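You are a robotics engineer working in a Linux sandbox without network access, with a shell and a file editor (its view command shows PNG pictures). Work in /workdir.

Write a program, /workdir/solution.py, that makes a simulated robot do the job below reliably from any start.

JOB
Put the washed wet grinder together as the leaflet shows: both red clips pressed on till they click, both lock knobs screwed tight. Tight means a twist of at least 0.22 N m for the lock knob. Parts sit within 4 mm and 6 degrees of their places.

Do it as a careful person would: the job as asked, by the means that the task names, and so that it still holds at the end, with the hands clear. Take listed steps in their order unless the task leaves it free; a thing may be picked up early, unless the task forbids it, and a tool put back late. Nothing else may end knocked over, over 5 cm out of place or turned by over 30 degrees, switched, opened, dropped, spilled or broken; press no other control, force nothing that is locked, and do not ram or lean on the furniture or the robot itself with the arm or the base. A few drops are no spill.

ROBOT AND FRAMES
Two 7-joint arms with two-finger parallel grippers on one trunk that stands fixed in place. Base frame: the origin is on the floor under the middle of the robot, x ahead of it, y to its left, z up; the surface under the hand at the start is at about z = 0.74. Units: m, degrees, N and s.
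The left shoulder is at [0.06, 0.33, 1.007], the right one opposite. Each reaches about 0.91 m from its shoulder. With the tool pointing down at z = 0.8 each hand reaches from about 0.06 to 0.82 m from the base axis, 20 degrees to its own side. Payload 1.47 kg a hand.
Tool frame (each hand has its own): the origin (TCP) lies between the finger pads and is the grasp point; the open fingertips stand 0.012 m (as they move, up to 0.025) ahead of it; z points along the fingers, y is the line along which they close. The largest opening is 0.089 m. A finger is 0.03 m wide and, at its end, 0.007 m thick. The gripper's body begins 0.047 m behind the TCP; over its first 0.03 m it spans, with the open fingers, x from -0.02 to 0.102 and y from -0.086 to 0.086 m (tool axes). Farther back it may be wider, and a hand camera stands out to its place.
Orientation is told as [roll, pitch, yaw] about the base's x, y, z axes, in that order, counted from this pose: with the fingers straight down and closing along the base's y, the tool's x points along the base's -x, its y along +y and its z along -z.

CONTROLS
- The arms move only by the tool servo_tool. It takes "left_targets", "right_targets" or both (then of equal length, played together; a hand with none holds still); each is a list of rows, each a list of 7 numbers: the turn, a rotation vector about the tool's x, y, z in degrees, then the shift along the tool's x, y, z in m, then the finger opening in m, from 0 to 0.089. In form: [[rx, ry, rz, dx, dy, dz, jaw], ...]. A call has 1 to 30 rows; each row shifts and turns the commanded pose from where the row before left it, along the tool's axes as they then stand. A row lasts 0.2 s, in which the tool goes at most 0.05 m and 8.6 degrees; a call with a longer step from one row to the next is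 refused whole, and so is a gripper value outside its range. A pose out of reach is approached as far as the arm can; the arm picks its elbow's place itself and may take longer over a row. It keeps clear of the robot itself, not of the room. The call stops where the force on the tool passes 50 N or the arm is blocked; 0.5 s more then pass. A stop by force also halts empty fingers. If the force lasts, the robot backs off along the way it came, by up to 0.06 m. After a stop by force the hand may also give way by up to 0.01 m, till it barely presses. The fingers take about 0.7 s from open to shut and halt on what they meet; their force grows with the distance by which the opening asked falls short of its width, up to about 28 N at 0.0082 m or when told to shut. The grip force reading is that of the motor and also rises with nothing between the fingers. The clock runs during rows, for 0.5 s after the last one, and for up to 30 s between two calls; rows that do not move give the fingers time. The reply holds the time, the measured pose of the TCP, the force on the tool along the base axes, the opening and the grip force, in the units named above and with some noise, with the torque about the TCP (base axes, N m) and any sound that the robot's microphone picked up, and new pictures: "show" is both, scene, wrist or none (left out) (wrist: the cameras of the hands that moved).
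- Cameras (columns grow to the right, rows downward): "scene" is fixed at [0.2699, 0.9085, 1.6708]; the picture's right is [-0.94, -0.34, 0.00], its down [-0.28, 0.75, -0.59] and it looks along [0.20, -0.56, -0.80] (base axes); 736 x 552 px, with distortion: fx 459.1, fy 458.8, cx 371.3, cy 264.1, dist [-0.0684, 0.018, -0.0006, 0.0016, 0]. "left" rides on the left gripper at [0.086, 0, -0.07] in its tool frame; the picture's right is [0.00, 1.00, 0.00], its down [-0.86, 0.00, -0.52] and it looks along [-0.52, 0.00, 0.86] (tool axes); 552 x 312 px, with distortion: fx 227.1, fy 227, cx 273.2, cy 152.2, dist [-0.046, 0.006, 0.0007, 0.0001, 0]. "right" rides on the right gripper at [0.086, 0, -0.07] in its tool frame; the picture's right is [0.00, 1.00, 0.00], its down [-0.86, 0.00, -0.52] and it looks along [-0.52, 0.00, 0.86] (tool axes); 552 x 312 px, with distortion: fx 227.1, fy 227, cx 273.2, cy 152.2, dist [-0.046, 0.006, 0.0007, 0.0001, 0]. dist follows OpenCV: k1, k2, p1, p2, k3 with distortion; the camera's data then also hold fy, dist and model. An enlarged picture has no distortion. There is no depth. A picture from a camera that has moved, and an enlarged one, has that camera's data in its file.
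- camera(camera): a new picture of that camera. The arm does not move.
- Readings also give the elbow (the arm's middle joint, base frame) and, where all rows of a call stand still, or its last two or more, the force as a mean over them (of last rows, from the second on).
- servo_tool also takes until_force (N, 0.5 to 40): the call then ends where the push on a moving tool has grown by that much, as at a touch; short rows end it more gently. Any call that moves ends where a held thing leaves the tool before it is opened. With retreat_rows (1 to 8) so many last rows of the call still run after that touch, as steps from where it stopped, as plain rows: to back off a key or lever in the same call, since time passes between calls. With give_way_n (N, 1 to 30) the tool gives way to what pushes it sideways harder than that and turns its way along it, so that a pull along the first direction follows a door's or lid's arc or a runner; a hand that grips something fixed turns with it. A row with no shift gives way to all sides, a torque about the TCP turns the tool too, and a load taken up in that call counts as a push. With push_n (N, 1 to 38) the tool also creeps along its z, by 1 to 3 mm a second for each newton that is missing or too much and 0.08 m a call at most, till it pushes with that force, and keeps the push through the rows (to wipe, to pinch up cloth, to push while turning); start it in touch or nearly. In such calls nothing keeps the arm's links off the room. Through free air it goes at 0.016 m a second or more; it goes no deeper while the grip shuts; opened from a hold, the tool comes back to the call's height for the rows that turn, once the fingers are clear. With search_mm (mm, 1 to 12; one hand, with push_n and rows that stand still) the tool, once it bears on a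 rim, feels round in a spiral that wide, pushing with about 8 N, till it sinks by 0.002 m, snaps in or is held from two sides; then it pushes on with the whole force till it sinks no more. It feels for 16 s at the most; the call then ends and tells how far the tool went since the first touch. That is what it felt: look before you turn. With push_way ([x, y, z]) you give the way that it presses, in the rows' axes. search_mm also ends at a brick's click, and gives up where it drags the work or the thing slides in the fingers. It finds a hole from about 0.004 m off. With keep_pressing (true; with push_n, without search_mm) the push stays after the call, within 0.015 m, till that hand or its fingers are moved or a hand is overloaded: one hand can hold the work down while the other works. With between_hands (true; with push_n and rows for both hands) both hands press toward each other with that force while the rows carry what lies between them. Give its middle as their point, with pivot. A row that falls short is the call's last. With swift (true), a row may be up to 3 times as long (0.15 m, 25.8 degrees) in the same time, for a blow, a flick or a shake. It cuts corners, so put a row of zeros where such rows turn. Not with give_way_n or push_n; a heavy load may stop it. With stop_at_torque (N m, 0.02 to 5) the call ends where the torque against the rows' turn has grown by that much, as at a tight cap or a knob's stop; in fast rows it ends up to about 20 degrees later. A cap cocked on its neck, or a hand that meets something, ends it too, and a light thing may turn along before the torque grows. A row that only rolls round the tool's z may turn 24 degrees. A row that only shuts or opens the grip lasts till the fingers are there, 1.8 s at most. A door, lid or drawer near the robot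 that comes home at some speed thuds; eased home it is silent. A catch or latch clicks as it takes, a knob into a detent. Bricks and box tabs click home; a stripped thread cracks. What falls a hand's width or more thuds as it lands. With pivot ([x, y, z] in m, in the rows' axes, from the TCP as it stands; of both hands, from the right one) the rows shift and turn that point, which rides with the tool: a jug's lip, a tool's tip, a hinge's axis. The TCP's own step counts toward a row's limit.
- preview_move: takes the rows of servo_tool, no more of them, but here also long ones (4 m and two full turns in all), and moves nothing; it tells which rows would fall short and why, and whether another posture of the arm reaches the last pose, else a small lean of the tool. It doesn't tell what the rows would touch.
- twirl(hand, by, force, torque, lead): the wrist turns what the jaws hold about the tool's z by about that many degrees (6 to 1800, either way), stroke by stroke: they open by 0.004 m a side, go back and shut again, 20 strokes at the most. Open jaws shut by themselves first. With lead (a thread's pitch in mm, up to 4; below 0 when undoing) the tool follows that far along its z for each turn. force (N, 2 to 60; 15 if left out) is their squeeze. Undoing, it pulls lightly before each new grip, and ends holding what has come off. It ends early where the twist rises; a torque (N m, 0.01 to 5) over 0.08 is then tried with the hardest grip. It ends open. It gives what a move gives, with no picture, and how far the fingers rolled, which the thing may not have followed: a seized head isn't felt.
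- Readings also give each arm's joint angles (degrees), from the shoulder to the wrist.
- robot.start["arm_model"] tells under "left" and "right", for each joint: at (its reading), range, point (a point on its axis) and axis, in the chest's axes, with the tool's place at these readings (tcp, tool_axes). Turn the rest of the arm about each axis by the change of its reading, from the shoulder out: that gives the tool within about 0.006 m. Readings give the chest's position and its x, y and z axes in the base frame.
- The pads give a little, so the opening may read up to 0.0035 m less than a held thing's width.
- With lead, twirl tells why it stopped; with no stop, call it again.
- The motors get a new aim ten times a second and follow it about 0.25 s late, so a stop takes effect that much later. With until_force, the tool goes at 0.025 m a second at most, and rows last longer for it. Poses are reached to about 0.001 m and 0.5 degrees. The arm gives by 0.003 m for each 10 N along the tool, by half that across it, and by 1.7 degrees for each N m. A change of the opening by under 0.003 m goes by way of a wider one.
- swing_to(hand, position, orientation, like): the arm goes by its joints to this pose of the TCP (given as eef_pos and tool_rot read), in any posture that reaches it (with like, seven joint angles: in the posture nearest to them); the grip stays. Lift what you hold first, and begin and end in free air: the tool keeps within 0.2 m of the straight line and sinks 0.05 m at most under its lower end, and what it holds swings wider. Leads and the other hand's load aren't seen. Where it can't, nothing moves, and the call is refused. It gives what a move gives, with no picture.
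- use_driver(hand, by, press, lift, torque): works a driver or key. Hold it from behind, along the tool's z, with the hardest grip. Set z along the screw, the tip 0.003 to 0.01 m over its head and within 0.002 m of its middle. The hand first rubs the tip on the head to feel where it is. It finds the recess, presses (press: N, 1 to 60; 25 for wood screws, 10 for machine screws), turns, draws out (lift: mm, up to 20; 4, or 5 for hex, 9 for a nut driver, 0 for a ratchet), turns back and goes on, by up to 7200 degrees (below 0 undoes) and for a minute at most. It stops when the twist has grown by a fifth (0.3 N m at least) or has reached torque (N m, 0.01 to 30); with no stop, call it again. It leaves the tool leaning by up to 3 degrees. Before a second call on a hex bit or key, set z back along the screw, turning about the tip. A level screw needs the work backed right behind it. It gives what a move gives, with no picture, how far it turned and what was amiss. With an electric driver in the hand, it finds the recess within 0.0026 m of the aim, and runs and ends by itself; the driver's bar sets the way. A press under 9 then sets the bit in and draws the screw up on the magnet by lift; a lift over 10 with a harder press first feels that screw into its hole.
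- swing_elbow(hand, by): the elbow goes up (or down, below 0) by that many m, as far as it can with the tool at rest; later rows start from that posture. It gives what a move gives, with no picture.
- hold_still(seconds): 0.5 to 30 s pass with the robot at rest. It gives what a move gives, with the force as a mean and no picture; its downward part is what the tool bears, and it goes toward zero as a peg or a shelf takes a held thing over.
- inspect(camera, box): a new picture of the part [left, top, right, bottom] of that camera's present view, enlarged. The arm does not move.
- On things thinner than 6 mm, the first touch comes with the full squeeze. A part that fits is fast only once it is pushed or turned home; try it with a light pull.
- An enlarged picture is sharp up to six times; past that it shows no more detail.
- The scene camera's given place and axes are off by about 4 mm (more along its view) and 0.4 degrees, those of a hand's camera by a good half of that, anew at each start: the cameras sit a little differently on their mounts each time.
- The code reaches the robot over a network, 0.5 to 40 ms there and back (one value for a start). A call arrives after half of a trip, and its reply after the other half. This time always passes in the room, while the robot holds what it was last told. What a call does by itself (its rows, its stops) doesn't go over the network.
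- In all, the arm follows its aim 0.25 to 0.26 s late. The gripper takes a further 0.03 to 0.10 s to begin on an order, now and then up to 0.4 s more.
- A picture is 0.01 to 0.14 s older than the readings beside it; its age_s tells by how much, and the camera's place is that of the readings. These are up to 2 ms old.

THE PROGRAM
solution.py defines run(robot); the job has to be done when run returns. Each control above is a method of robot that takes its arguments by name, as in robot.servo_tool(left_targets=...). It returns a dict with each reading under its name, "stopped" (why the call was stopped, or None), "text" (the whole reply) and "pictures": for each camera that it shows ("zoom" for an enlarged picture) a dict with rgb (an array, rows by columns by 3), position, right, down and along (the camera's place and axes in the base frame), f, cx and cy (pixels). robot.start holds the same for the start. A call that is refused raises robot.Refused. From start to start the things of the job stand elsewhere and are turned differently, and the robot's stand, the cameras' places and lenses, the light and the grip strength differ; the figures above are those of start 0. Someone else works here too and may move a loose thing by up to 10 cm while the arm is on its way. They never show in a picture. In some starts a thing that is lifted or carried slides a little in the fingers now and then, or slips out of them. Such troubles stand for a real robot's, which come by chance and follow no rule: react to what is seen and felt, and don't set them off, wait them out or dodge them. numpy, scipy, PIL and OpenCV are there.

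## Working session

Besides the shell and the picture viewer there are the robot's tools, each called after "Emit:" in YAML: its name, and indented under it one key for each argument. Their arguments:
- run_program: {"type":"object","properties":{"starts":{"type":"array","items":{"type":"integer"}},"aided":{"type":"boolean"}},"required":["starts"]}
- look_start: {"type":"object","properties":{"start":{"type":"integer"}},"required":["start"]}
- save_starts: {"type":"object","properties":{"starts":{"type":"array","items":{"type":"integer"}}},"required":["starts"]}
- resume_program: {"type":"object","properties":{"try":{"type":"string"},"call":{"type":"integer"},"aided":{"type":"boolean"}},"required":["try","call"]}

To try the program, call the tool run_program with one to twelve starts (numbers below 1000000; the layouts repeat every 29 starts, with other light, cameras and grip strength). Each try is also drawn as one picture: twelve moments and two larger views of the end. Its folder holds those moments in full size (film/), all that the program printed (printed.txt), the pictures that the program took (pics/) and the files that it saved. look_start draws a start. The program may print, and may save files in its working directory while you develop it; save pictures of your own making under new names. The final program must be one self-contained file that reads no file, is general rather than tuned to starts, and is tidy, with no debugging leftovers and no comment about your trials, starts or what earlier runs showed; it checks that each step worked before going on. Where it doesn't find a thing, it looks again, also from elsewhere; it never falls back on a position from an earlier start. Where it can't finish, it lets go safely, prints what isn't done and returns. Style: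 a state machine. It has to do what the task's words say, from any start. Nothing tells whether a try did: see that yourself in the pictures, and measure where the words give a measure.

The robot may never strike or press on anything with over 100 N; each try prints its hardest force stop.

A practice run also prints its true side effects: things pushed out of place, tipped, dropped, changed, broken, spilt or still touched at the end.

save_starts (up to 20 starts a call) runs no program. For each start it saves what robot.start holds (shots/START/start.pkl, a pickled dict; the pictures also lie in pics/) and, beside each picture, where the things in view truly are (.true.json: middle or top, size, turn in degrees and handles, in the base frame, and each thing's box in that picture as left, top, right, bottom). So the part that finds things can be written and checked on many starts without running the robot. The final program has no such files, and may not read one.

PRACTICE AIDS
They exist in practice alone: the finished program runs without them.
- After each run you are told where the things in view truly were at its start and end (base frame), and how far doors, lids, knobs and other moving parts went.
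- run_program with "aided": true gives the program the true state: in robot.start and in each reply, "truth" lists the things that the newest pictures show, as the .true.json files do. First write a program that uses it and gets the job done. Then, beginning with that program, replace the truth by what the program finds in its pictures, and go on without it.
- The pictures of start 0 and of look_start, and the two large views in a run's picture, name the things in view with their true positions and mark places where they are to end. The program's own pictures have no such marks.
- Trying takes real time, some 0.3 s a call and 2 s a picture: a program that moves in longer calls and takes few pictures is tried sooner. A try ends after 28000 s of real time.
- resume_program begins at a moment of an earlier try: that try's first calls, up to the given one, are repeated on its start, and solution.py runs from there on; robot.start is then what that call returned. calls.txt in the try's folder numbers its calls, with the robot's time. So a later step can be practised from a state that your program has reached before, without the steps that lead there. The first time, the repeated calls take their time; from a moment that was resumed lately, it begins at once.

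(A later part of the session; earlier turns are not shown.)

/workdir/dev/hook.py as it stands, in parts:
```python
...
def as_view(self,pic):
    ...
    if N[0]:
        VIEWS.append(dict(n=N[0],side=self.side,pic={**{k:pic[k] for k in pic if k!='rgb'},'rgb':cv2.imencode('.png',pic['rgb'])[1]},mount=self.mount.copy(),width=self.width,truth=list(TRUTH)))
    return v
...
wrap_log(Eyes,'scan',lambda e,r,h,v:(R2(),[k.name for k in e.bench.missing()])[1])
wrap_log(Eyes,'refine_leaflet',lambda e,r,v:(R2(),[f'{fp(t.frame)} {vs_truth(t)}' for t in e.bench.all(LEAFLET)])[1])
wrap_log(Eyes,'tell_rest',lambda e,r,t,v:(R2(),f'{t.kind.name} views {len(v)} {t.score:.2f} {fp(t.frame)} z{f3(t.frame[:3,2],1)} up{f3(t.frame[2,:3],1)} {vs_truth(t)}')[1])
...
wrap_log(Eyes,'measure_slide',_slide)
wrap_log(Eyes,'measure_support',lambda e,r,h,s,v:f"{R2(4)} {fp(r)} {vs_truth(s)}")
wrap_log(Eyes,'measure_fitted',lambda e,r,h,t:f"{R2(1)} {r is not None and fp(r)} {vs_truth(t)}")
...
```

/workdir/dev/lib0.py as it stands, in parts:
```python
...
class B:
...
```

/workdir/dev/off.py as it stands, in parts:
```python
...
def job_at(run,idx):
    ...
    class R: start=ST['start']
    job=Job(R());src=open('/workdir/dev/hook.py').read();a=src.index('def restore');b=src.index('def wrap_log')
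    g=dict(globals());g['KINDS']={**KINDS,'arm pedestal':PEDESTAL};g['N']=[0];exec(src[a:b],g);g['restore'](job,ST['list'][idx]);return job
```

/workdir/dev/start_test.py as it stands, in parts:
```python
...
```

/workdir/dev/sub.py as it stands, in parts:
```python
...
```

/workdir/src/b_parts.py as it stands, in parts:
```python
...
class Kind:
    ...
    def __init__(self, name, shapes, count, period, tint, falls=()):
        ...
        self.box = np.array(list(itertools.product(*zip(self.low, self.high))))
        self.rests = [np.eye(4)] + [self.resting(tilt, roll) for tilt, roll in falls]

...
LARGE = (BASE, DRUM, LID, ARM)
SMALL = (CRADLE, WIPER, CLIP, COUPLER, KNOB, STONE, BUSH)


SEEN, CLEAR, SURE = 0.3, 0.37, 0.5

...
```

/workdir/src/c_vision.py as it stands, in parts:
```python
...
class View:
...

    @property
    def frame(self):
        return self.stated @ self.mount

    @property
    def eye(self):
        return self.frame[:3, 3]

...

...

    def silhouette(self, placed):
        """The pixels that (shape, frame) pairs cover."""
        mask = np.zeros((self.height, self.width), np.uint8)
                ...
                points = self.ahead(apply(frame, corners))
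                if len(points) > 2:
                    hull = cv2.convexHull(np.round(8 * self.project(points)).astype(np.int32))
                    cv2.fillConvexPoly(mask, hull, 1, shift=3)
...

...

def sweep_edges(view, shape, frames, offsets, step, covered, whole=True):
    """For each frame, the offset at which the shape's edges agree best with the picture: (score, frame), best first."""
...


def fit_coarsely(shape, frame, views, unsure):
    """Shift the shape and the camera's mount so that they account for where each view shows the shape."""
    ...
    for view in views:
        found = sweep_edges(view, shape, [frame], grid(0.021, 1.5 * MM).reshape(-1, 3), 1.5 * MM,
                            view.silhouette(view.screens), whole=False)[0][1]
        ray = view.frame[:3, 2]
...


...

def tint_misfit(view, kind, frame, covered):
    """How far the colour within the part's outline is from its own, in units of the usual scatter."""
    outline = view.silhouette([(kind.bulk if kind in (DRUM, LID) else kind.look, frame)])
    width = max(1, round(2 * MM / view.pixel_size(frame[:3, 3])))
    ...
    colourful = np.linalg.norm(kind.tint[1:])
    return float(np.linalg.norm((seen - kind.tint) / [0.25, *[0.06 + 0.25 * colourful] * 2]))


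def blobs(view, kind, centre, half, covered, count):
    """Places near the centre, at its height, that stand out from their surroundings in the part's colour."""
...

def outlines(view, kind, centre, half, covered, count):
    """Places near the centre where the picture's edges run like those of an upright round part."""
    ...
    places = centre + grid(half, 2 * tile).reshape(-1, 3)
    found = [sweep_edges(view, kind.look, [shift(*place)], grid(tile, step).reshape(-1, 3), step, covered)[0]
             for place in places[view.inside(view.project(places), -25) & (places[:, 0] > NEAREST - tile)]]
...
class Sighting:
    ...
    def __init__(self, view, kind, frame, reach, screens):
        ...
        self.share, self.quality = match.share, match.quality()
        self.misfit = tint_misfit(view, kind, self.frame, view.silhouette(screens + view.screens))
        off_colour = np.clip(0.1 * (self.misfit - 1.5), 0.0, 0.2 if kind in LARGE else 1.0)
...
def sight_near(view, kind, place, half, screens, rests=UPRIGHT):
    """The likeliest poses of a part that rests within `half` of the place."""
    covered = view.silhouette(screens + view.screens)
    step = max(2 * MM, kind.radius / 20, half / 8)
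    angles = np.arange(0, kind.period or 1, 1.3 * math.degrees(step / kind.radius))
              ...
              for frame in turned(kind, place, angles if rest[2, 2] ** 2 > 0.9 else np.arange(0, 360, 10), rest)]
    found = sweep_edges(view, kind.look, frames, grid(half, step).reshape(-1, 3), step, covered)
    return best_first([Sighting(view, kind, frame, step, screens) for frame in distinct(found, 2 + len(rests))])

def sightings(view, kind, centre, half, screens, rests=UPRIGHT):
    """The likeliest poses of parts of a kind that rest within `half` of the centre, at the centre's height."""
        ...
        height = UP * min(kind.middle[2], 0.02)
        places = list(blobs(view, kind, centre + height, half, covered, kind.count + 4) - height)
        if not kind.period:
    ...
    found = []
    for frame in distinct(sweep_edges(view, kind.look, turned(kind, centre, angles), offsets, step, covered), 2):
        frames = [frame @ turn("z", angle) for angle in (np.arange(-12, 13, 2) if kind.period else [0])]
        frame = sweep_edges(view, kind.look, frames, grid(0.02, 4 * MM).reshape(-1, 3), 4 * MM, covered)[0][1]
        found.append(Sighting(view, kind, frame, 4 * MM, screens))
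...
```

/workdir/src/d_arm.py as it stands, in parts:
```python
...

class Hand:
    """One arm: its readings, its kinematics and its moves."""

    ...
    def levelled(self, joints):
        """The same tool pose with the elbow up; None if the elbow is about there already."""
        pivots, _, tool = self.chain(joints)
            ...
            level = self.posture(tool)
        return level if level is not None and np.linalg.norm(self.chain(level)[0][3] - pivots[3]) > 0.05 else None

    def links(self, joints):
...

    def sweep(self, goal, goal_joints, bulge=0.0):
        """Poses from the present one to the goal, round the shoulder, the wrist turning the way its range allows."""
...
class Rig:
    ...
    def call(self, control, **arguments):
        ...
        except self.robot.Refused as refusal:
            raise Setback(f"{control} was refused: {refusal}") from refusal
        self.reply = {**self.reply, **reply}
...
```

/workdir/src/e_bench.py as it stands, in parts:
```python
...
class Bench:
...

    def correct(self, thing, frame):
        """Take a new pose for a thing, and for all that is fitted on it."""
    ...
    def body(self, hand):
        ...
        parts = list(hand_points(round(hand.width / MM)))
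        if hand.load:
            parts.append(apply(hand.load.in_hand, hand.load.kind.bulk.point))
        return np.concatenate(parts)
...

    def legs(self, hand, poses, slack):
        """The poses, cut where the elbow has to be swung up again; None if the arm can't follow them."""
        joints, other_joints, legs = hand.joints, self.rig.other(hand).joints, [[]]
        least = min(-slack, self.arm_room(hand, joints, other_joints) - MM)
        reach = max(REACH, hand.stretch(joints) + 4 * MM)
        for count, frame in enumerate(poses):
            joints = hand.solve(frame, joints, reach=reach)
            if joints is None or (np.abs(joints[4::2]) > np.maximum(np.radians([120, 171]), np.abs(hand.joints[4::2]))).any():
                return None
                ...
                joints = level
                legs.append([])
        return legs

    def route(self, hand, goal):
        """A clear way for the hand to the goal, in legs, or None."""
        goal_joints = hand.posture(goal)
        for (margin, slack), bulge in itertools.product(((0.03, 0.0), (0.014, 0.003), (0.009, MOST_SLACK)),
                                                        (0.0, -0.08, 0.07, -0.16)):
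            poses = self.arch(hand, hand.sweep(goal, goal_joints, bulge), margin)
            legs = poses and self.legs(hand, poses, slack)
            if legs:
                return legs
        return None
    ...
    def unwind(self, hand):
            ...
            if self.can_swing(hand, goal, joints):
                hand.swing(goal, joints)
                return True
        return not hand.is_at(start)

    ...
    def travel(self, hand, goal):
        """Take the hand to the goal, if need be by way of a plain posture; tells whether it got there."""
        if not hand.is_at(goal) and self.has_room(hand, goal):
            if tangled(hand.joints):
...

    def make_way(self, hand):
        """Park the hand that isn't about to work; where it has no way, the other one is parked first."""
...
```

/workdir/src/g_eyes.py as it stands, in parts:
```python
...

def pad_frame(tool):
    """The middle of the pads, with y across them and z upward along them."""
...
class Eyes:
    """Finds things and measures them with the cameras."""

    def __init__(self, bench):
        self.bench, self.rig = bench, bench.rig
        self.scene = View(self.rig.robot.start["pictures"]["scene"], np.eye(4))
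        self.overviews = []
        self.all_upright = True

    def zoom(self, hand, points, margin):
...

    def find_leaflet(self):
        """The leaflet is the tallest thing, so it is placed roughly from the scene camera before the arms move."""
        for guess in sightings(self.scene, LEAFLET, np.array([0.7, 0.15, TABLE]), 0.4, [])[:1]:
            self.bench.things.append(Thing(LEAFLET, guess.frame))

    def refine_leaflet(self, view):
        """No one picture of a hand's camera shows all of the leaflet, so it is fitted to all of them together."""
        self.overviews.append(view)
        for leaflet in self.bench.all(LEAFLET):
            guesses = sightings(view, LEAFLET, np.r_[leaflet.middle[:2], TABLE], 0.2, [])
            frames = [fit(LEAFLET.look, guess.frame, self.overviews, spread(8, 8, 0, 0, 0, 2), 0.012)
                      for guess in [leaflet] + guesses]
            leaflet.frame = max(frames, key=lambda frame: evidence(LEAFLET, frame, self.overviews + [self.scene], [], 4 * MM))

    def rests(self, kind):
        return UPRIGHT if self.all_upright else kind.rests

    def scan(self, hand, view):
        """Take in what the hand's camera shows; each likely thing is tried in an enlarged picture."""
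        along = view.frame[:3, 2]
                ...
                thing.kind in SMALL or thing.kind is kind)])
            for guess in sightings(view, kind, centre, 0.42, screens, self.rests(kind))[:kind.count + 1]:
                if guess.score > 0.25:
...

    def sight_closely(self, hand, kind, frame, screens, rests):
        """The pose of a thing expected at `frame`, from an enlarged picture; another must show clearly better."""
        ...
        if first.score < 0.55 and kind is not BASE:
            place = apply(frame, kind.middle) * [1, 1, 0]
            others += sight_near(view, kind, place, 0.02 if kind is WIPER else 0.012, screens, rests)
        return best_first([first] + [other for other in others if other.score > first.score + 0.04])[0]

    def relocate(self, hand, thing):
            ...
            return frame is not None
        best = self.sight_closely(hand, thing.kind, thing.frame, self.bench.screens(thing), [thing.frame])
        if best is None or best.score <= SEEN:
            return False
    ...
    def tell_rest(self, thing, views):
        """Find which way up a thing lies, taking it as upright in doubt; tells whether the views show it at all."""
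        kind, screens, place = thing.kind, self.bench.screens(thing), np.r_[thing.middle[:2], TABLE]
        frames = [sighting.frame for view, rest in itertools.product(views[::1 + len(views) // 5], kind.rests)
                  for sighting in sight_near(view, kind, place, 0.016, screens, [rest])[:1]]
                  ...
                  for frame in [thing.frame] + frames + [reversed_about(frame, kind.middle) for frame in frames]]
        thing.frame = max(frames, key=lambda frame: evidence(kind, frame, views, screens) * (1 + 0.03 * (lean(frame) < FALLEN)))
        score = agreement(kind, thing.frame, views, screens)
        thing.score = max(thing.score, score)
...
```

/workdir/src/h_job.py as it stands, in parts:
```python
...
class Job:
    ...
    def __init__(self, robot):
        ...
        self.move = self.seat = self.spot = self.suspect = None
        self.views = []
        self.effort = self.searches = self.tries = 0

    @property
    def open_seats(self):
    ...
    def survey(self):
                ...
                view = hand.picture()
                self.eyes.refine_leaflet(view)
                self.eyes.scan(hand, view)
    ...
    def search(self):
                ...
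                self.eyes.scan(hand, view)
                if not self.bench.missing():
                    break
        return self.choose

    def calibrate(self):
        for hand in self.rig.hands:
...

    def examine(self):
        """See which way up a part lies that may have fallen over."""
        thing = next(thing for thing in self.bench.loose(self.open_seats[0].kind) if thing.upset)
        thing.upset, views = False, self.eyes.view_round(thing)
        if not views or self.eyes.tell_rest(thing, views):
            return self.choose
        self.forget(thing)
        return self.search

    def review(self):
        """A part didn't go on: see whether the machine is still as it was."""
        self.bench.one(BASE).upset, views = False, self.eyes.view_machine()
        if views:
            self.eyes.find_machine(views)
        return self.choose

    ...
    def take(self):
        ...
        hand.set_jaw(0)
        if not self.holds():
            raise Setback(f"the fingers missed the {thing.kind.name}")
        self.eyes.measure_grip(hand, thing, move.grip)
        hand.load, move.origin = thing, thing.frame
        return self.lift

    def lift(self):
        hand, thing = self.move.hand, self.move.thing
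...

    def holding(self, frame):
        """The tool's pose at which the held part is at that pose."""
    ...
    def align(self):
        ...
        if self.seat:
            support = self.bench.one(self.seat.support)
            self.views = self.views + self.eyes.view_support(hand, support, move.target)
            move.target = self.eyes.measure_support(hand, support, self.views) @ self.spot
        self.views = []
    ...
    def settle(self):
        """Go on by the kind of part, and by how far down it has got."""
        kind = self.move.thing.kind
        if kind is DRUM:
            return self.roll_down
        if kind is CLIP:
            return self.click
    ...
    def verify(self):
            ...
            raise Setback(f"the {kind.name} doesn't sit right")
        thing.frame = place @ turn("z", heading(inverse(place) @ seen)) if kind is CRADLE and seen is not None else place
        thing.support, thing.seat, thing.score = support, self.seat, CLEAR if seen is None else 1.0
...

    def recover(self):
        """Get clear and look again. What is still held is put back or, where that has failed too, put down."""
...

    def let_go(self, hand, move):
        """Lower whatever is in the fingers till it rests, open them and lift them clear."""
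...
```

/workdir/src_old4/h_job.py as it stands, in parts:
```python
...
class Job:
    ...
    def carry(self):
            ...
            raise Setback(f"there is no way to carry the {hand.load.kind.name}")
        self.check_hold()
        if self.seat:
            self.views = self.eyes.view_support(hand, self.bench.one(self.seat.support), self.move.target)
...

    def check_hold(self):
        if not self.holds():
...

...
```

View /workdir/runs/027_start60/film.png

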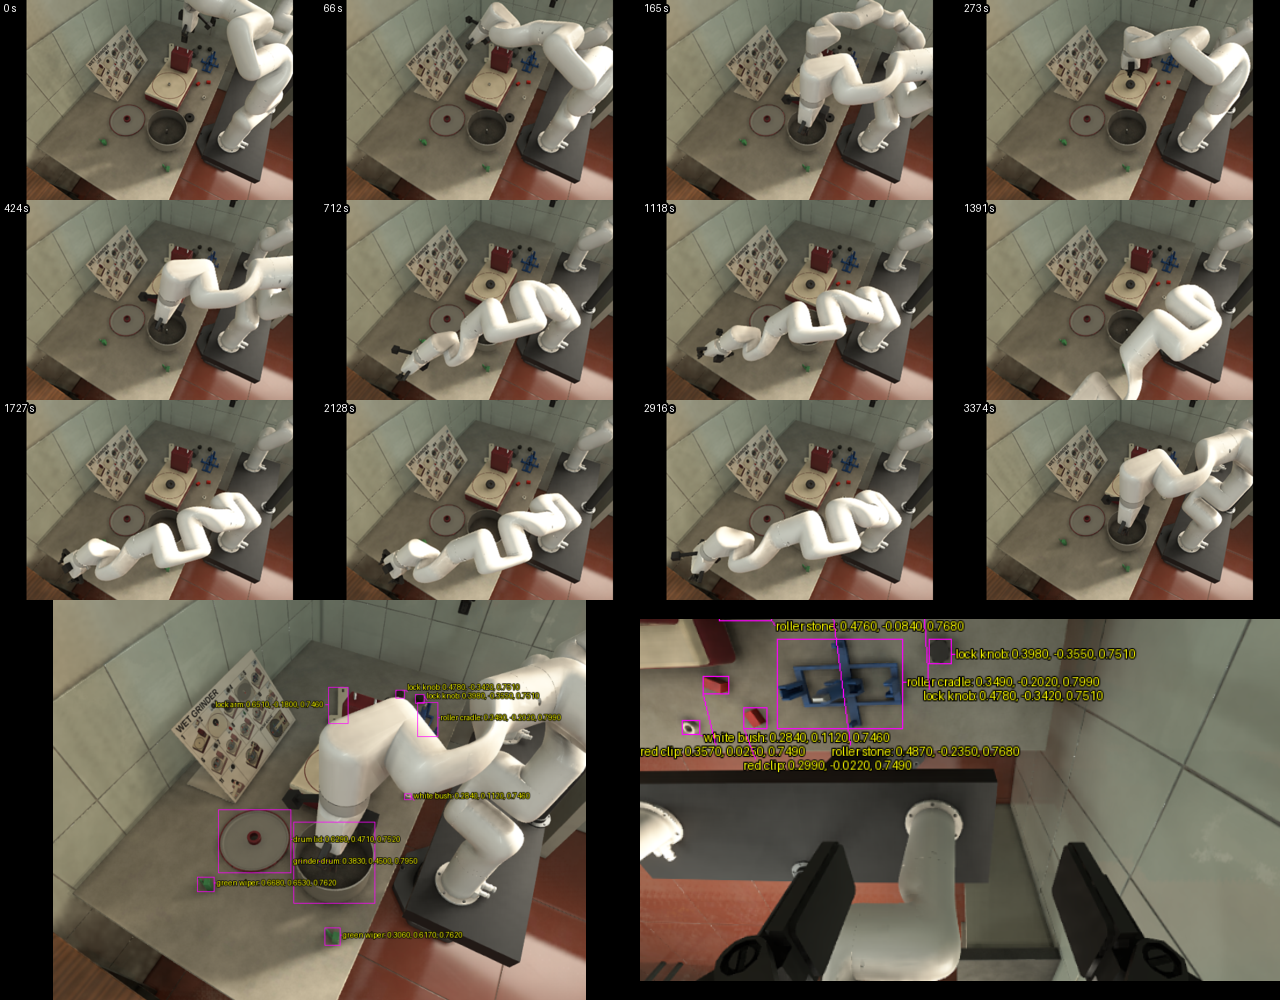

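```bash
cd /workdir; export OMP_NUM_THREADS=1 OPENBLAS_NUM_THREADS=1; cat > /tmp/e.py <<'E'
exec(open('/workdir/dev/sub.py').read())
# ---- motion
cut(D,'    def sweep(self','    # moves','''    def sweep(self, goal, goal_joints, bulge, level):
        """Poses from the present one to the goal, round the shoulder, the wrist turning the way its range allows.

        The tool's lean goes round with the wrist, which keeps a load `level`, or else with the arm."""
        ends = []
        for frame, joints in ((self.tool, self.joints), (goal, goal_joints)):
            x, y, z = frame[:3, 3] - self.shoulder
            tilt = unit(cross(-UP, frame[:3, 2])) * (180 - lean(frame))
            bearing, yaw = math.atan2(y, x), heading(rotation(-np.radians(tilt)) @ frame[:3, :3] @ TOOL_DOWN)
            pivots = self.chain(joints)[0]
            forearm = pivots[5] - pivots[3]
            spin = math.degrees(math.atan2(forearm[1], forearm[0]) + joints[6] * self.axes[6, 2]) + 180
            tilt = apply(turn("z", -(yaw if level else math.degrees(bearing))), tilt)
            ends.append(np.array([math.hypot(x, y), bearing, z, spin + wrap(yaw - spin), *tilt]))
        first, change = ends[0], ends[1] - ends[0]
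        length = math.hypot(change[0], (first[0] + change[0] / 2) * change[1], change[2], 2 * bulge)
        poses = []
        for share in np.linspace(0, 1, 2 + int(max(length / 0.02, np.abs(change[3:]).sum() / 10))):
            radius, bearing, z, yaw, *tilt = first + share * change
            radius += bulge * math.sin(math.pi * share)
            tilt = apply(turn("z", yaw if level else math.degrees(bearing)), np.radians(tilt))
            position = self.shoulder + [radius * math.cos(bearing), radius * math.sin(bearing), z]
            poses.append(pose(position, rotation(tilt)) @ tool_pose((0, 0, 0), yaw))
        return poses

''')
sub(D,'''        return level if level is not None and np.linalg.norm(self.chain(level)[0][3] - pivots[3]) > 0.05 else None
''','''        if level is None or abs(level[6]) > math.radians(168):
            return None
        return level if np.linalg.norm(self.chain(level)[0][3] - pivots[3]) > 0.05 else None
''')
sub(D,'"""The same tool pose with the elbow up; None if the elbow is about there already."""','"""The same tool pose with the elbow up; None if the elbow is about there, or the wrist can\'t turn that far."""')
sub(E,'''    def legs(self, hand, poses, slack):
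        """The poses, cut where the elbow has to be swung up again; None if the arm can't follow them."""
''','''    def legs(self, hand, poses, slack, goal_joints=None):
        """The poses, cut where the elbow has to be swung up again.

        None if the arm can't follow them, or would end with its forearm turned over from that of `goal_joints`."""
''')
sub(E,'''        reach = max(REACH, hand.stretch(joints) + 4 * MM)
''','''        reach = max(REACH, hand.stretch(joints) + 4 * MM)
        twists = np.maximum(np.radians([120, 171]), np.abs(joints[4::2]) + 0.05)
''')
sub(E,'(np.abs(joints[4::2]) > np.maximum(np.radians([120, 171]), np.abs(hand.joints[4::2]))).any()','(np.abs(joints[4::2]) > twists).any()')
sub(E,'''                legs.append([])
        return legs
''','''                legs.append([])
        return legs if goal_joints is None or abs(joints[4] - goal_joints[4]) < np.pi / 2 else None
''')
cut(E,'        goal_joints = hand.posture(goal)\n        for (margin','            if legs:','''        goal_joints = hand.posture(goal)
        margins = (0.03, 0.0), (0.014, 0.003), (0.009, MOST_SLACK)
        levels = [True] if hand.load and hand.load.kind is DRUM or min(lean(hand.tool), lean(goal)) > 170 else [True, False]
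        for (margin, slack), bulge, level in itertools.product(margins, (0.0, -0.08, 0.07, -0.16), levels):
            poses = self.arch(hand, hand.sweep(goal, goal_joints, bulge, level), margin)
            legs = poses and self.legs(hand, poses, slack, goal_joints)
''')
sub(E,'''                hand.swing(goal, joints)
                return True
''','''                with contextlib.suppress(Refusal):
                    hand.swing(goal, joints)
                    return True
''')
sub(D,'''class Hand:
''','''class Refusal(Setback):
    """The robot refused a call, and nothing moved."""


class Hand:
''')
sub(D,'raise Setback(f"{control} was refused','raise Refusal(f"{control} was refused')
cut(E,'        if not hand.is_at(goal) and self.has_room(hand, goal):','    def make_way','''        for _ in range(4) if not hand.is_at(goal) and self.has_room(hand, goal) else ():
            if tangled(hand.joints):
                self.unwind(hand)
            start = hand.tool
            self.take_route(hand, goal)
            if hand.is_at(goal) or (distance(hand.tool, start) < 0.05 and not self.unwind(hand)):
                break
        return hand.is_at(goal)

''')
# ---- leaflet
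cut(G,'    def find_leaflet','    def rests','''    def find_leaflet(self):
        """The leaflet stands behind the machine. It is the tallest thing, so it is placed before the arms reach out."""
        hand = self.rig.left
        self.place_leaflet(self.scene)
        self.bench.make_way(hand)
        if any(self.look_from(hand, BACKSTAGE + 0.12 * UP, 0.6, spin, 55) for spin in (30, 330, 60)):
            self.place_leaflet(hand.picture())

    def place_leaflet(self, view):
        """Take in one more overview; the scene camera is the least exact, so it only helps to choose."""
        self.overviews.append(view)
        known = self.bench.all(LEAFLET)
        frames = [fit(LEAFLET.look, guess.frame, self.overviews[1:] or [view], spread(8, 8, 0, 0, 0, 2), 0.012)
                  for guess in known + sightings(view, LEAFLET, BACKSTAGE, 0.24, [])]
        if frames:
            frame = max(frames, key=lambda frame: evidence(LEAFLET, frame, self.overviews, [], 4 * MM))
            self.bench.things = [thing for thing in self.bench.things if thing not in known] + [Thing(LEAFLET, frame)]

''')
sub(G,'''        self.scene = View(self.rig.robot.start["pictures"]["scene"], np.eye(4))
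''','')
sub(G,'self.place_leaflet(self.scene)','self.place_leaflet(View(self.rig.robot.start["pictures"]["scene"], np.eye(4)))')
sub(G,'CUBE = ','BACKSTAGE = np.array([0.85, 0.22, TABLE])\nCUBE = ')
sub(H,'self.eyes.refine_leaflet(view)','self.eyes.place_leaflet(view)')
sub('/workdir/dev/hook.py',"'refine_leaflet'","'place_leaflet'")
sub('/workdir/dev/hook.py',"cv2.imencode('.png',pic['rgb'])[1]","cv2.imencode('.jpg',pic['rgb'],[cv2.IMWRITE_JPEG_QUALITY,93,cv2.IMWRITE_JPEG_SAMPLING_FACTOR,cv2.IMWRITE_JPEG_SAMPLING_FACTOR_444])[1]")
E
python /tmp/e.py; sed -i 's/BACKSTAGE/BEHIND/g' src/g_eyes.py; python -c "
import cv2;print(cv2.__version__,cv2.IMWRITE_JPEG_SAMPLING_FACTOR_444)"; cat dev/plan_test.py dev/right_test.py; grep -n -B12 "swing_to was refused" runs/027_start66/log.txt | head -30 | cut -c1-230
```

```text
4.12.0 1118481
exec(open('/workdir/dev/off.py').read())
for n in map(int,sys.argv[1].split(',')):
    V,things,log=load(n);job=Job(Fake(n));bench=job.bench;bench.things+=things;bench.note_places()
    for h in job.rig.hands: h.calibrated=True
    out=[];T0=time.time()
    while job.open_seats:
        seat=job.open_seats[0]
        try: job.effort=0;job.choose()
        except Setback as e: out.append(f'{seat.kind.name} FAIL');break
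        mv=job.move;th=mv.thing;th.frame=mv.target
        out.append(f"{seat.kind.name.split()[1]} {'' if job.seat else 'RELAY '}{mv.hand.side[0]} {mv.cost:.1f}"+(f' p{180-lean(mv.grip.frame):.0f}' if lean(mv.grip.frame)<179 else ''))
        if job.seat:
            th.seat=job.seat;th.support=bench.one(seat.support)
            if not th.kind.period: th.frame=th.support.frame@job.seat.frame
    print(n,round(time.time()-T0),'s:',' | '.join(out),flush=True)
exec(open('/workdir/dev/off.py').read())
def put(hand,tool,width):
    q=hand.posture(tool)
    if q is None: return False
    y,p,r=Rotation.from_matrix(tool[:3,:3]@TOOL_DOWN).as_euler('ZYX',degrees=True)
    hand.rig.reply={**hand.rig.reply,hand.side+'_eef_pos':tool[:3,3]-hand.bias,hand.side+'_tool_rot':[r,p,y],hand.side+'_joint angles':np.degrees(q),hand.side+'_grip_width':width};return True
rng=np.random.default_rng(int(sys.argv[2]))
for n in map(int,sys.argv[1].split(',')):
    V,things,log=load(n);job=Job(Fake(n));bench=job.bench;bench.things+=things;bench.note_places()
    for h in job.rig.hands: h.calibrated=True
    out=[]
    for seat in SEATS:
        kind=seat.kind;th=bench.loose(kind)[0];home=th.frame
        if len(kind.rests)>1 and (kind in(CLIP,WIPER,KNOB) or rng.random()<.5):
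            rest=kind.rests[rng.integers(1,len(kind.rests))]
            for k in range(20):
                th.frame=turned(kind,np.r_[apply(home,kind.middle)[:2]+rng.normal(0,.015,2),TABLE],[rng.uniform(0,360)],rest)[0]
                if bench.gap(apply(th.frame,kind.bulk.point),[th])>0.004: break
            txt=f'{kind.name.split()[1]}{lean(rest):.0f}:';t0=time.time()
            for k in range(4):
                if lean(th.frame)<FALLEN: break
                for h in job.rig.hands: put(h,h.park,0.04)
                mv=job.planner.righting(th)
                if not mv:
                    tilt=lean(th.frame);roll=math.degrees(math.atan2(th.frame[2,1],-th.frame[2,0]));r=kind.resting(tilt,roll)
                    lv=np.isfinite([(job.planner.arm_cost(h,th.frame@g.frame,.07),job.planner.hand_cost(th.frame@g.frame,(g.width,g.width+.009),th,th.frame)) for g in level_grips(kind,r) for h in job.rig.hands])
                    txt+=f' NONE at {th.middle[:2].round(2)} level {len(lv)} {lv.sum(0)} both {lv.all(1).sum()} gap {bench.gap(apply(th.frame,kind.bulk.point),[th]):.3f} spots {len(job.planner.free_spots(th))}';break
                h=mv.hand;put(h,h.park,mv.opening)
                g=h.above(th.frame@mv.grip.frame,mv.grip.depth+0.072);ok1=bench.has_room(h,g) and bench.route(h,g)
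                put(h,raised(th.frame@mv.grip.frame,0.025),mv.grip.width);h.load=th;th.in_hand=inverse(mv.grip.frame)
                ok2=any(bench.has_room(h,g) and bench.route(h,g) for g in [h.above(mv.target@mv.grip.frame,HOVER+m) for m in(0.045,0)]);h.load=None
                txt+=f" {h.side[0]}{mv.cost:.0f}>{lean(mv.target):.0f}{'' if ok1 else '!APPR'}{'' if ok2 else '!CARRY'}"
                th.frame=raised(mv.target,TABLE-apply(mv.target,np.concatenate(kind.look.corners))[:,2].min())
            out.append(txt+f' {time.time()-t0:.0f}s')
        th.support=bench.one(seat.support);th.frame=th.support.frame@seat.frame;th.seat=seat
    print(n,' | '.join(o for o in out if 'NONE' in o or '!' in o or '-v' in sys.argv),len(out),flush=True)
749-  587 t1483 servo l n1  p[463.8 616.7 63.9] F[-0.2 0.3 0.0] T[1.0 2.0 0.0] w41.2 g0 Q[-50.8 52.9 -15.1 94.7 -108.7 -71.3 33.7] 
750- sight_closely 0.3s green wiper 0.70 q0.70 m0.8 s0.85 [503.3 587.2 11.8] h54.2 l90.0 
751-== take #144 n588 real 3723 cpu 300
752-  589 t1488 servo l n9 {'until_force': 7} p[464.3 615.9 30.7] F[0.2 0.6 -1.2] T[3.0 -1.0 -1.0] w41.2 g0 Q[-51.5 57.4 -14.3 93.4 -107.1 -70.0 30.7] 
753-  590 t1490 servo l n1  p[464.2 615.9 31.0] F[1.0 0.2 -0.7] T[3.0 -1.0 0.0] w24.4 g27 Q[-51.5 57.3 -14.3 93.5 -107.1 -70.0 30.7] 
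754-  591 t1491 servo l n1  p[464.2 615.9 31.0] F[0.1 -0.3 -0.2] T[-1.0 2.0 0.0] w24.4 g27 Q[-51.5 57.3 -14.3 93.5 -107.1 -70.0 30.7] 
755- measure_grip 0.1s [503.6 587.5 11.8] h54.3 l90.0 
756-== lift #145 n592 real 3732 cpu 300
757-  593 t1495 servo l n4  p[464.4 617.1 54.9] F[-0.3 -0.2 -0.1] T[0.0 0.0 -3.0] w24.4 g27 Q[-50.8 54.2 -15.1 94.2 -108.1 -71.1 33.0] 
758-== carry #146 n593 real 3735 cpu 300
759-  594 t1498 servo l n8  p[464.3 616.8 229.9] F[-0.3 -0.9 0.2] T[1.0 1.0 -1.0] w24.4 g27 Q[-45.9 36.1 -20.5 90.5 -115.4 -81.0 53.3] 
760-  595 t1530 servo l n5  p[464.7 617.1 318.0] F[0.1 -0.8 -0.1] T[-3.0 -1.0 1.0] w24.4 g27 Q[-44.4 32.1 -22.5 80.1 -117.3 -88.2 65.9] 
761:!! SETBACK swing_to was refused: it found no way there; nothing moved
762-== recover #147 n596 real 3796 cpu 308
763-  597 t1533 servo l n3  p[464.8 617.1 317.7] F[-0.4 -0.1 -0.4] T[-1.0 4.0 0.0] w24.4 g27 Q[-44.5 32.1 -22.5 80.2 -117.2 -88.2 65.8] 
764-  598 t1536 servo l n6 {'until_force': 15} p[464.7 617.2 347.9] F[0.9 -0.4 -0.2] T[-1.0 -1.0 -6.0] w24.4 g27 Q[-44.3 31.9 -23.1 74.7 -117.2 -91.2 70.7] 
765-== carry #148 n598 real 3802 cpu 308
766:!! SETBACK swing_to was refused: it found no way there; nothing moved
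```

```bash
cd /workdir; export OMP_NUM_THREADS=1 OPENBLAS_NUM_THREADS=1; cat > /tmp/e.py <<'E'
exec(open('/workdir/dev/sub.py').read())
sub(E,'''    def legs(self, hand, poses, slack, goal_joints=None):
        """The poses, cut where the elbow has to be swung up again.

        None if the arm can't follow them, or would end with its forearm turned over from that of `goal_joints`."""
''','''    def legs(self, hand, poses, slack, may_tangle=True):
        """The poses, cut where the elbow has to be swung up again; None if the arm can't follow them."""
''')
sub(E,'return legs if goal_joints is None or abs(joints[4] - goal_joints[4]) < np.pi / 2 else None','return legs if may_tangle or not tangled(joints) else None')
sub(E,'self.legs(hand, poses, slack, goal_joints)','self.legs(hand, poses, slack, tangled(hand.joints) or tangled(goal_joints))')

# ---- vision on shelves
sub(C,'''    def silhouette(self, placed):
        """The pixels that (shape, frame) pairs cover."""''','''    def silhouette(self, placed, level=TABLE):
        """The pixels that (shape, frame) pairs cover with those solids that stand higher than the level."""''')
sub(C,'                if len(points) > 2:\n','                if len(points) > 2 and points[:, 2].max() > level + 3 * MM:\n')
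sub(C,'''def tint_misfit(view, kind, frame, covered):
    """How far the colour within the part's outline is from its own, in units of the usual scatter."""
''','''def tint_at(kind, foot, screens):
    """A part's colour against what it rests on at that point."""
    under = [shape for shape, frame in screens if shape.holds(apply(inverse(frame), [foot - 4 * MM * UP]))[0]]
    return kind.tint - next((other.tint for other in LARGE if other.bulk in under), 0.0)


def tint_misfit(view, kind, frame, screens):
    """How far the colour within the part's outline is from its own, in units of the usual scatter."""
    foot = Thing(kind, frame).foot
    covered = view.silhouette(screens + view.screens, foot[2])
''')
sub(C,'(seen - kind.tint) / [0.25','(seen - tint_at(kind, foot, screens)) / [0.25')
sub(C,'tint_misfit(view, kind, self.frame, view.silhouette(screens + view.screens))','tint_misfit(view, kind, self.frame, screens)')
cut(C,'def blobs(','def outlines','''def blobs(view, kind, tint, centre, half, covered):
    """Places near the centre, at its height, where a patch of the part's size stands out by that tint."""
    places = centre + grid(half, 2.5 * MM)
    pixels = view.project(places)
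    free = lookup(1 - covered, pixels, cv2.BORDER_CONSTANT).astype(np.float32)
    free *= places[..., 0] > NEAREST
    colours = lookup(view.image(0.7), pixels)
    colours = tints(cv2.dilate(colours, np.ones((3, 3))) if tint[0] > 0 else colours) * free[..., None]
    size = min(kind.radius, 0.05) / (2.5 * MM)
    weight = cv2.GaussianBlur(free, (0, 0), 0.4 * size)
    colours = cv2.GaussianBlur(colours, (0, 0), 0.4 * size) / (weight[..., None] + 1e-3) * np.float32([1, 3, 3])
    way, full, merits = unit(tint * [1, 3, 3]), np.linalg.norm(tint * [1, 3, 3]), []
    for step in np.round(circle(1.5 * size * (1.5 if kind is CRADLE else 1), count=8)).astype(int):
        contrast = colours - np.roll(colours, step, (0, 1))
        along = contrast @ way
        merit = along - 0.6 * np.linalg.norm(contrast - along[..., None] * way, axis=2)
        merits.append(np.where(np.roll(weight, step, (0, 1)) > 0.3, merit, 0.3 * full))
    merit = np.sort(merits, 0)[1:4].mean(0) * (free > 0.5)
    peaks = (merit == cv2.dilate(merit, np.ones((2 * int(size) + 1,) * 2))) & (merit > 0.12 * full)
    return places[peaks][np.argsort(-merit[peaks])[:kind.count + 4]]


''')
sub(C,'''    covered = view.silhouette(screens + view.screens)
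    step = max''','''    covered = view.silhouette(screens + view.screens, place[2])
    step = max''')
sub(C,'''    covered = view.silhouette(screens + view.screens)
    if kind in SMALL:''','''    covered = view.silhouette(screens + view.screens, centre[2])
    if kind in SMALL:''')
sub(C,'blobs(view, kind, centre + height, half, covered, kind.count + 4)','blobs(view, kind, tint_at(kind, centre, screens), centre + height, half, covered)')
sub(B,'''    @property
    def top(self):''','''    @property
    def foot(self):
        """The point under its middle, level with its lowest corner."""
        return np.r_[self.middle[:2], apply(self.frame, self.kind.hull)[:, 2].min()]

    @property
    def top(self):''')
E
python /tmp/e.py; grep -n "look.corners" src/*.py dev/*.py | cut -c1-150
```

```text
src/b_parts.py:165:        return raised(frame, -apply(frame, np.concatenate(self.look.corners))[:, 2].min())
dev/right_test.py:33:                th.frame=raised(mv.target,TABLE-apply(mv.target,np.concatenate(kind.look.corners))[:,2].min())
```

```bash
cd /workdir; export OMP_NUM_THREADS=1 OPENBLAS_NUM_THREADS=1; cat > /tmp/e.py <<'E'
exec(open('/workdir/dev/sub.py').read())
sub(B,'''        self.rests = [np.eye(4)]''','''        self.hull = np.concatenate(self.look.corners) if falls else corners
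        self.rests = [np.eye(4)]''')
sub(B,'apply(frame, np.concatenate(self.look.corners))[:, 2]','apply(frame, self.hull)[:, 2]')
sub(B,'''SMALL = (CRADLE, WIPER, CLIP, COUPLER, KNOB, STONE, BUSH)


SEEN''','''SMALL = (CRADLE, WIPER, CLIP, COUPLER, KNOB, STONE, BUSH)
SHELVES = ((BASE, at(45, 0, 84)), (BASE, at(STUD_X, 0, TOWER_TOP)), (DRUM, at(0, 0, 27)), (LID, at(0, 0, 10)),
           (ARM, at(88, 0, 13)))
SEEN''')
cut(C,'def sweep_edges(','def fit_coarsely','''def sweep_edges(masks, shape, frames, offsets, step, whole=True):
    """For each frame, the offset at which the shape's edges agree best with the pictures: (score, frame), best first.

    `masks` holds the views, each with the pixels to leave out."""
    scores = np.zeros((len(frames), len(offsets)))
    for view, covered in masks.items():
        field = view.edge_field(step / view.pixel_size(frames[0][:3, 3])) * (1 - covered)[..., None]
        shifts = np.ascontiguousarray((offsets @ view.frame[:3, :3]).T[..., None], np.float32)
        for frame, row in zip(frames, scores):
            match = Match(view, shape, frame, whole=whole)
            match.index = match.index[np.linspace(0, len(match.index) - 1, 40).astype(int)]
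            match.move(frame)
            local = np.ascontiguousarray(apply(inverse(view.frame), match.points).T[:, None], np.float32)
            row += match.likeness(field, *view.pixels(*(local + shifts))) / len(masks)
    found = [(float(row.max()), shift(*offsets[row.argmax()]) @ frame) for frame, row in zip(frames, scores)]
    return sorted(found, key=lambda item: -item[0])


''')
sub(C,'''sweep_edges(view, shape, [frame], grid(0.021, 1.5 * MM).reshape(-1, 3), 1.5 * MM,
                            view.silhouette(view.screens), whole=False)''','''sweep_edges({view: view.silhouette(view.screens)}, shape, [frame], grid(0.021, 1.5 * MM).reshape(-1, 3),
                            1.5 * MM, whole=False)''')
sub(C,'sweep_edges(view, kind.look, [shift(*place)], grid(tile, step).reshape(-1, 3), step, covered)','sweep_edges({view: covered}, kind.look, [shift(*place)], grid(tile, step).reshape(-1, 3), step)')
sub(C,'sweep_edges(view, kind.look, frames, grid(half, step).reshape(-1, 3), step, covered)','sweep_edges({view: covered}, kind.look, frames, grid(half, step).reshape(-1, 3), step)')
sub(C,'sweep_edges(view, kind.look, turned(kind, centre, angles), offsets, step, covered)','sweep_edges({view: covered}, kind.look, turned(kind, centre, angles), offsets, step)')
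sub(C,'sweep_edges(view, kind.look, frames, grid(0.02, 4 * MM).reshape(-1, 3), 4 * MM, covered)','sweep_edges({view: covered}, kind.look, frames, grid(0.02, 4 * MM).reshape(-1, 3), 4 * MM)')
sub(C,'''def sightings(''','''def perches(views, kind, starts, screens):
    """The likeliest poses, near those given, of a part that may be propped up or tilted by something."""
    step = max(3 * MM, kind.radius / 25)
    offsets = np.array(list(itertools.product(np.arange(-9, 10) * step, repeat=3)))
    tilts = np.radians(np.r_[[[0, 0]], circle(12, count=6), circle(24, count=12)])
    frames = [pose(apply(start, kind.middle), rotation([*tilt, 0]) @ (turn("z", angle) @ start)[:3, :3]) @ shift(*-kind.middle)
              for start, tilt, angle in itertools.product(starts, tilts, (-15, 0, 15) if kind.period else [0])]
    found = sweep_edges({view: view.silhouette(view.screens) for view in views}, kind.look, frames, offsets, step)
    return [fit(kind.look, frame, views, spread(3, 3, 3, 6, 6, 10), step, screens, pose(apply(frame, kind.middle)))
            for _, frame in found[:5]]


def sightings(''')
sub(E,'''    def correct(self, thing, frame):''','''    def shelves(self):
        """The large things on which a dropped part may land, each with the middle of a level top of it."""
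        return [(thing, (thing.frame @ top)[:3, 3]) for kind, top in SHELVES for thing in self.all(kind)]

    def ground(self, thing):
        """The point under the thing's middle on the nearest shelf, or else on the worktop."""
        x, y, z = thing.middle
        levels = [top[2] for shelf, top in self.shelves()
                  if shelf is not thing and top[2] < z and shelf.gap([[x, y, top[2] - 4 * MM]], 0.01) < 0]
        return np.array([x, y, max(levels, default=TABLE)])

    def correct(self, thing, frame):''')
sub(G,'''    """Finds things and measures them with the cameras."""
''','''    """Finds things and measures them with the cameras.

    `dropped` is a part as it left the fingers, till it is taken again; `mirages` were wrongly taken for it."""
''')
sub(G,'''        self.overviews = []
        self.all_upright = True
''','''        self.overviews, self.mirages = [], []
        self.all_upright, self.dropped = True, None
''')
cut(G,'            for guess in sightings(view, kind, centre, 0.42','    def sight_closely','''            guesses = sightings(view, kind, centre, 0.42, screens, self.rests(kind))
            if self.dropped and self.dropped.kind is kind:
                guesses = sorted(guesses + self.sight_on_shelves(view, kind, screens), key=self.trust, reverse=True)
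            for guess in guesses[:kind.count + 1]:
                if self.trust(guess) > 0.25:
                    self.confirm(hand, guess, screens)

    def sight_on_shelves(self, view, kind, screens):
        return [guess for shelf, top in self.bench.shelves() if kind in SMALL and view.inside(view.project(top))
                for guess in sightings(view, kind, top, shelf.kind.radius, screens, kind.rests)
                if self.bench.ground(Thing(kind, guess.frame))[2] == top[2]]

    def trust(self, sighting):
        """Its score; that of a dropped part counts for less far from where it fell, and for nothing at a mirage."""
        if not self.dropped or self.dropped.kind is not sighting.kind:
            return sighting.score
        middle = apply(sighting.frame, sighting.kind.middle)
        if any(np.linalg.norm(middle - mirage.middle) < 0.03 for mirage in self.mirages):
            return 0.0
        return sighting.score - float(np.clip(np.linalg.norm((middle - self.dropped.middle)[:2]) - 0.3, 0, 0.2))

    def confirm(self, hand, guess, screens):
        kind, thing = guess.kind, Thing(guess.kind, guess.frame)
        if any(other.score > SURE for other in self.rivals(thing)):
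            return
        best = self.sight_closely(hand, kind, guess.frame, screens, self.rests(kind))
        if best and self.trust(best) > SEEN:
            thing = Thing(kind, best.frame, self.trust(best))
            thing.sighting, thing.upset, rivals = best, len(self.rests(kind)) > 1, self.rivals(thing)
            if all(rival.score < thing.score for rival in rivals):
                self.bench.things = [other for other in self.bench.things if other not in rivals] + [thing]

    def rivals(self, thing):
        """The known things that can't be right if this one is."""
        neighbours = SMALL if thing.foot[2] > TABLE + 5 * MM else SMALL + LARGE + (PEDESTAL,)
        rivals = [other for other in self.bench.things if other.kind in neighbours and overlap(thing, other)]
        twins = sorted((other for other in self.bench.all(thing.kind) if other not in rivals), key=lambda twin: -twin.score)
        return rivals + twins[thing.kind.count - 1:]

''')
sub(G,'''            place = apply(frame, kind.middle) * [1, 1, 0]
            others += sight_near(view, kind, place, 0.02 if kind is WIPER else 0.012, screens, rests)
''','''            others += sight_near(view, kind, Thing(kind, frame).foot, 0.02 if kind is WIPER else 0.012, screens, rests)
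''')
sub(G,'''        best = self.sight_closely(hand, thing.kind, thing.frame, self.bench.screens(thing), [thing.frame])
''','''        rest = raised(thing.frame, -thing.foot[2])
        best = self.sight_closely(hand, thing.kind, thing.frame, self.bench.screens(thing), [rest])
''')
sub(G,'''        """Find which way up a thing lies, taking it as upright in doubt; tells whether the views show it at all."""
        kind, screens, place = thing.kind, self.bench.screens(thing), np.r_[thing.middle[:2], TABLE]
''','''        """Find how a thing lies, taking it as upright and flat in doubt; tells whether the views show it at all."""
        def merit(frame):
            return evidence(kind, frame, views, screens) * (1 + 0.03 * (lean(frame) < FALLEN))

        kind, screens, place = thing.kind, self.bench.screens(thing), self.bench.ground(thing)
''')
sub(G,'''        thing.frame = max(frames, key=lambda frame: evidence(kind, frame, views, screens) * (1 + 0.03 * (lean(frame) < FALLEN)))
''','''        flat = best = max(frames, key=merit)
        if self.bench.gap(apply(thing.frame, kind.bulk.point), [thing]) < 0.02 or not thing.sighting:
            propped = max(perches(views, kind, [thing.frame, flat], screens), key=merit)
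            best = propped if merit(propped) > merit(flat) + 0.15 * abs(merit(flat)) else flat
        thing.frame = unrolled(best) if kind is STONE else best
''')
sub(G,'''def pad_frame(''','''def unrolled(frame):
    """A stone's pose turned about its axle so that it leans least."""
    axle = pose(STONE_AXIS[:3, 3])
    return frame @ axle @ turn("x", -math.degrees(math.atan2(frame[2, 1], frame[2, 2]))) @ inverse(axle)


def pad_frame(''')
# ---- job
sub(H,'''                if not self.bench.missing():
                    break
        return self.choose
''','''                if not self.bench.missing():
                    return self.choose
        self.eyes.mirages = []
        return self.choose
''')
cut(H,'    def examine(self):','    def review','''    def examine(self):
        """See how a part lies that may have fallen; it may even have dropped into its seat."""
        thing = next(thing for thing in self.bench.loose(self.open_seats[0].kind) if thing.upset)
        thing.upset, views = False, self.eyes.view_round(thing)
        if views and not self.eyes.tell_rest(thing, views):
            self.forget(thing)
            return self.search
        for seat in self.open_seats:
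            if seat.kind is thing.kind and seat.kind not in (CLIP, KNOB):
                place = self.place_in(seat, thing.frame)
                if sits(seat.kind, thing.frame, place):
                    self.note_fitted(thing, seat, place, thing.frame)
        return self.choose

''')
sub(H,'''        hand.load, move.origin = thing, thing.frame
''','''        hand.load, move.origin = thing, thing.frame
        if not self.bench.missing():
            self.eyes.dropped, self.eyes.mirages = None, []
''')
sub(H,'''    def holding(self, frame):''','''    def check_hold(self):
        if not self.holds():
            raise Setback(f"the {self.move.thing.kind.name} is no longer in the fingers")

    def holding(self, frame):''')
sub(H,'''        if not self.holds():
            raise Setback(f"the {hand.load.kind.name} is no longer in the fingers")
''','''        self.check_hold()
''')
sub(H,'''        self.views = []
        return self.insert
''','''        self.views = []
        self.check_hold()
        return self.insert
''')
sub(H,'''        kind = self.move.thing.kind
        if kind is DRUM:
''','''        kind = self.move.thing.kind
        self.check_hold()
        if kind is DRUM:
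''')
sub(H,'''        support = self.bench.one(self.seat.support)
        place = nearest_alike(kind, support.frame @ self.seat.frame, move.target if kind.period else support.frame)
        seen =''','''        place = self.place_in(self.seat, move.target)
        seen =''')
cut(H,'        thing.frame = place @ turn("z", heading(inverse(place) @ seen))','    def recover','''        self.note_fitted(thing, self.seat, place, seen)
        return self.search if seen is None else self.choose

    def place_in(self, seat, like):
        """The pose of a part in the seat, turned most nearly as `like`."""
        support = self.bench.one(seat.support).frame
        return nearest_alike(seat.kind, support @ seat.frame, like if seat.kind.period else support)

    def note_fitted(self, thing, seat, place, seen):
        twist = heading(inverse(place) @ seen) if seat.kind is CRADLE and seen is not None else 0.0
        thing.frame, thing.score = place @ turn("z", twist), CLEAR if seen is None else 1.0
        thing.support, thing.seat = self.bench.one(seat.support), seat
        self.planner.failed, self.effort = [], 0

    # when something goes wrong

    def forget(self, thing):
        self.bench.things.remove(thing)
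        self.suspect, dropped = thing.middle[:2], self.eyes.dropped
        if dropped and dropped.kind is thing.kind and thing.sighting:
            self.suspect = dropped.middle[:2]
            self.eyes.mirages.append(thing)

''')
cut(H,'''        if hand.load:
            thing.frame = hand.tool @ thing.in_hand''','    def let_go','''        after = self.note_drop(hand, move) if hand.load else self.search
        self.let_go(hand, move)
        return after

    def note_drop(self, hand, move):
        """A part that fell over its seat is looked for there first; gives the state to go on with."""
        thing = move.thing
        thing.frame = hand.tool @ thing.in_hand
        self.forget(thing)
        self.eyes.dropped, self.eyes.mirages, self.suspect = thing, [], thing.middle[:2]
        if not self.seat or np.linalg.norm((thing.frame - move.target)[:2, 3]) > 0.04:
            return self.search
        supposed = Thing(thing.kind, raised(move.target, self.entry / 2), 0.0)
        supposed.upset = True
        self.bench.things.append(supposed)
        return self.examine

''')
sub('/workdir/dev/hook.py',"wrap_log(Eyes,'measure_support'","""_perches=perches
def perches(views,kind,starts,screens):
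    r=_perches(views,kind,starts,screens);log('  perches',[f'{fp(f)} e{evidence(kind,f,views,screens):.0f} a{agreement(kind,f,views,screens):.2f}' for f in starts[1:]+r[:3]]);return r
wrap_log(Eyes,'measure_support'""")
E
python /tmp/e.py; (python dev/start_test.py; python dev/plan_test.py 0) 2>&1 | tail; cat /tmp/rest.py; ls dev
```

```text
0 13 s: coupler l 1.8 | drum l 0.7 | bush l 5.0 | cradle l 0.2 | stone r 4.0 | stone RELAY r 5.1 | stone l 2.5 | clip l 3.9 p12 | clip RELAY r 8.1 p12 | clip l 3.0 p12 | wiper l 1.5 | wiper l 2.8 | lid l 0.3 | arm r 1.5 | knob l 0.6 | knob r 2.5
exec(open('/workdir/dev/off.py').read())
import re
for run in sorted(glob.glob('/workdir/runs/024_start[4578]')):
    name=run.split('/')[-1]
    ST,V=run_data(name)
    L=ST['list']
    txt=open(run+'/log.txt').read().split('\n')
    for i,S in enumerate(L[:-1]):
        if S['state']!='examine': continue
        n0,n1=S['n'],L[i+1]['n']
        views=[V[k] for k in sorted(V) if n0<k<=n1]
        if not views: print(name,i,'no views');continue
        job=job_at(name,i)
        ups=[t for t in job.bench.loose() if t.upset]
        thing=min(ups,key=lambda t:np.linalg.norm(views[0].project(t.middle)-[views[0].width/2,views[0].height/2]))
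        t0=time.time();ok=job.eyes.tell_rest(thing,views)
        T=[t for t in views[-1].truth if t['name']==thing.kind.name]
        tt=min(T,key=lambda t:np.linalg.norm(t['centre']-thing.middle)) if T else None
        print(name,i,thing.kind.name,len(views),ok,'score %.2f lean %.0f'%(thing.score,lean(thing.frame)),'true tilt',tt and tt['tilt'],tt and np.round(1000*(tt['centre']-thing.middle),1),'%.0fs'%(time.time()-t0),flush=True)
ba0.py
build.py
cal0_left.npy
cal0_right.npy
collect.py
det.py
detsum.py
dims.py
dims2.py
gaps.py
grip_test.py
hook.py
layouts.pkl
leaf_test.py
lg.sh
lib0.py
mock.py
mont.py
mount0.pkl
mounts.pkl
off.py
plan_test.py
right_test.py
slips.py
start_test.py
sub.py
sum.sh
tumble.py
why.py
```

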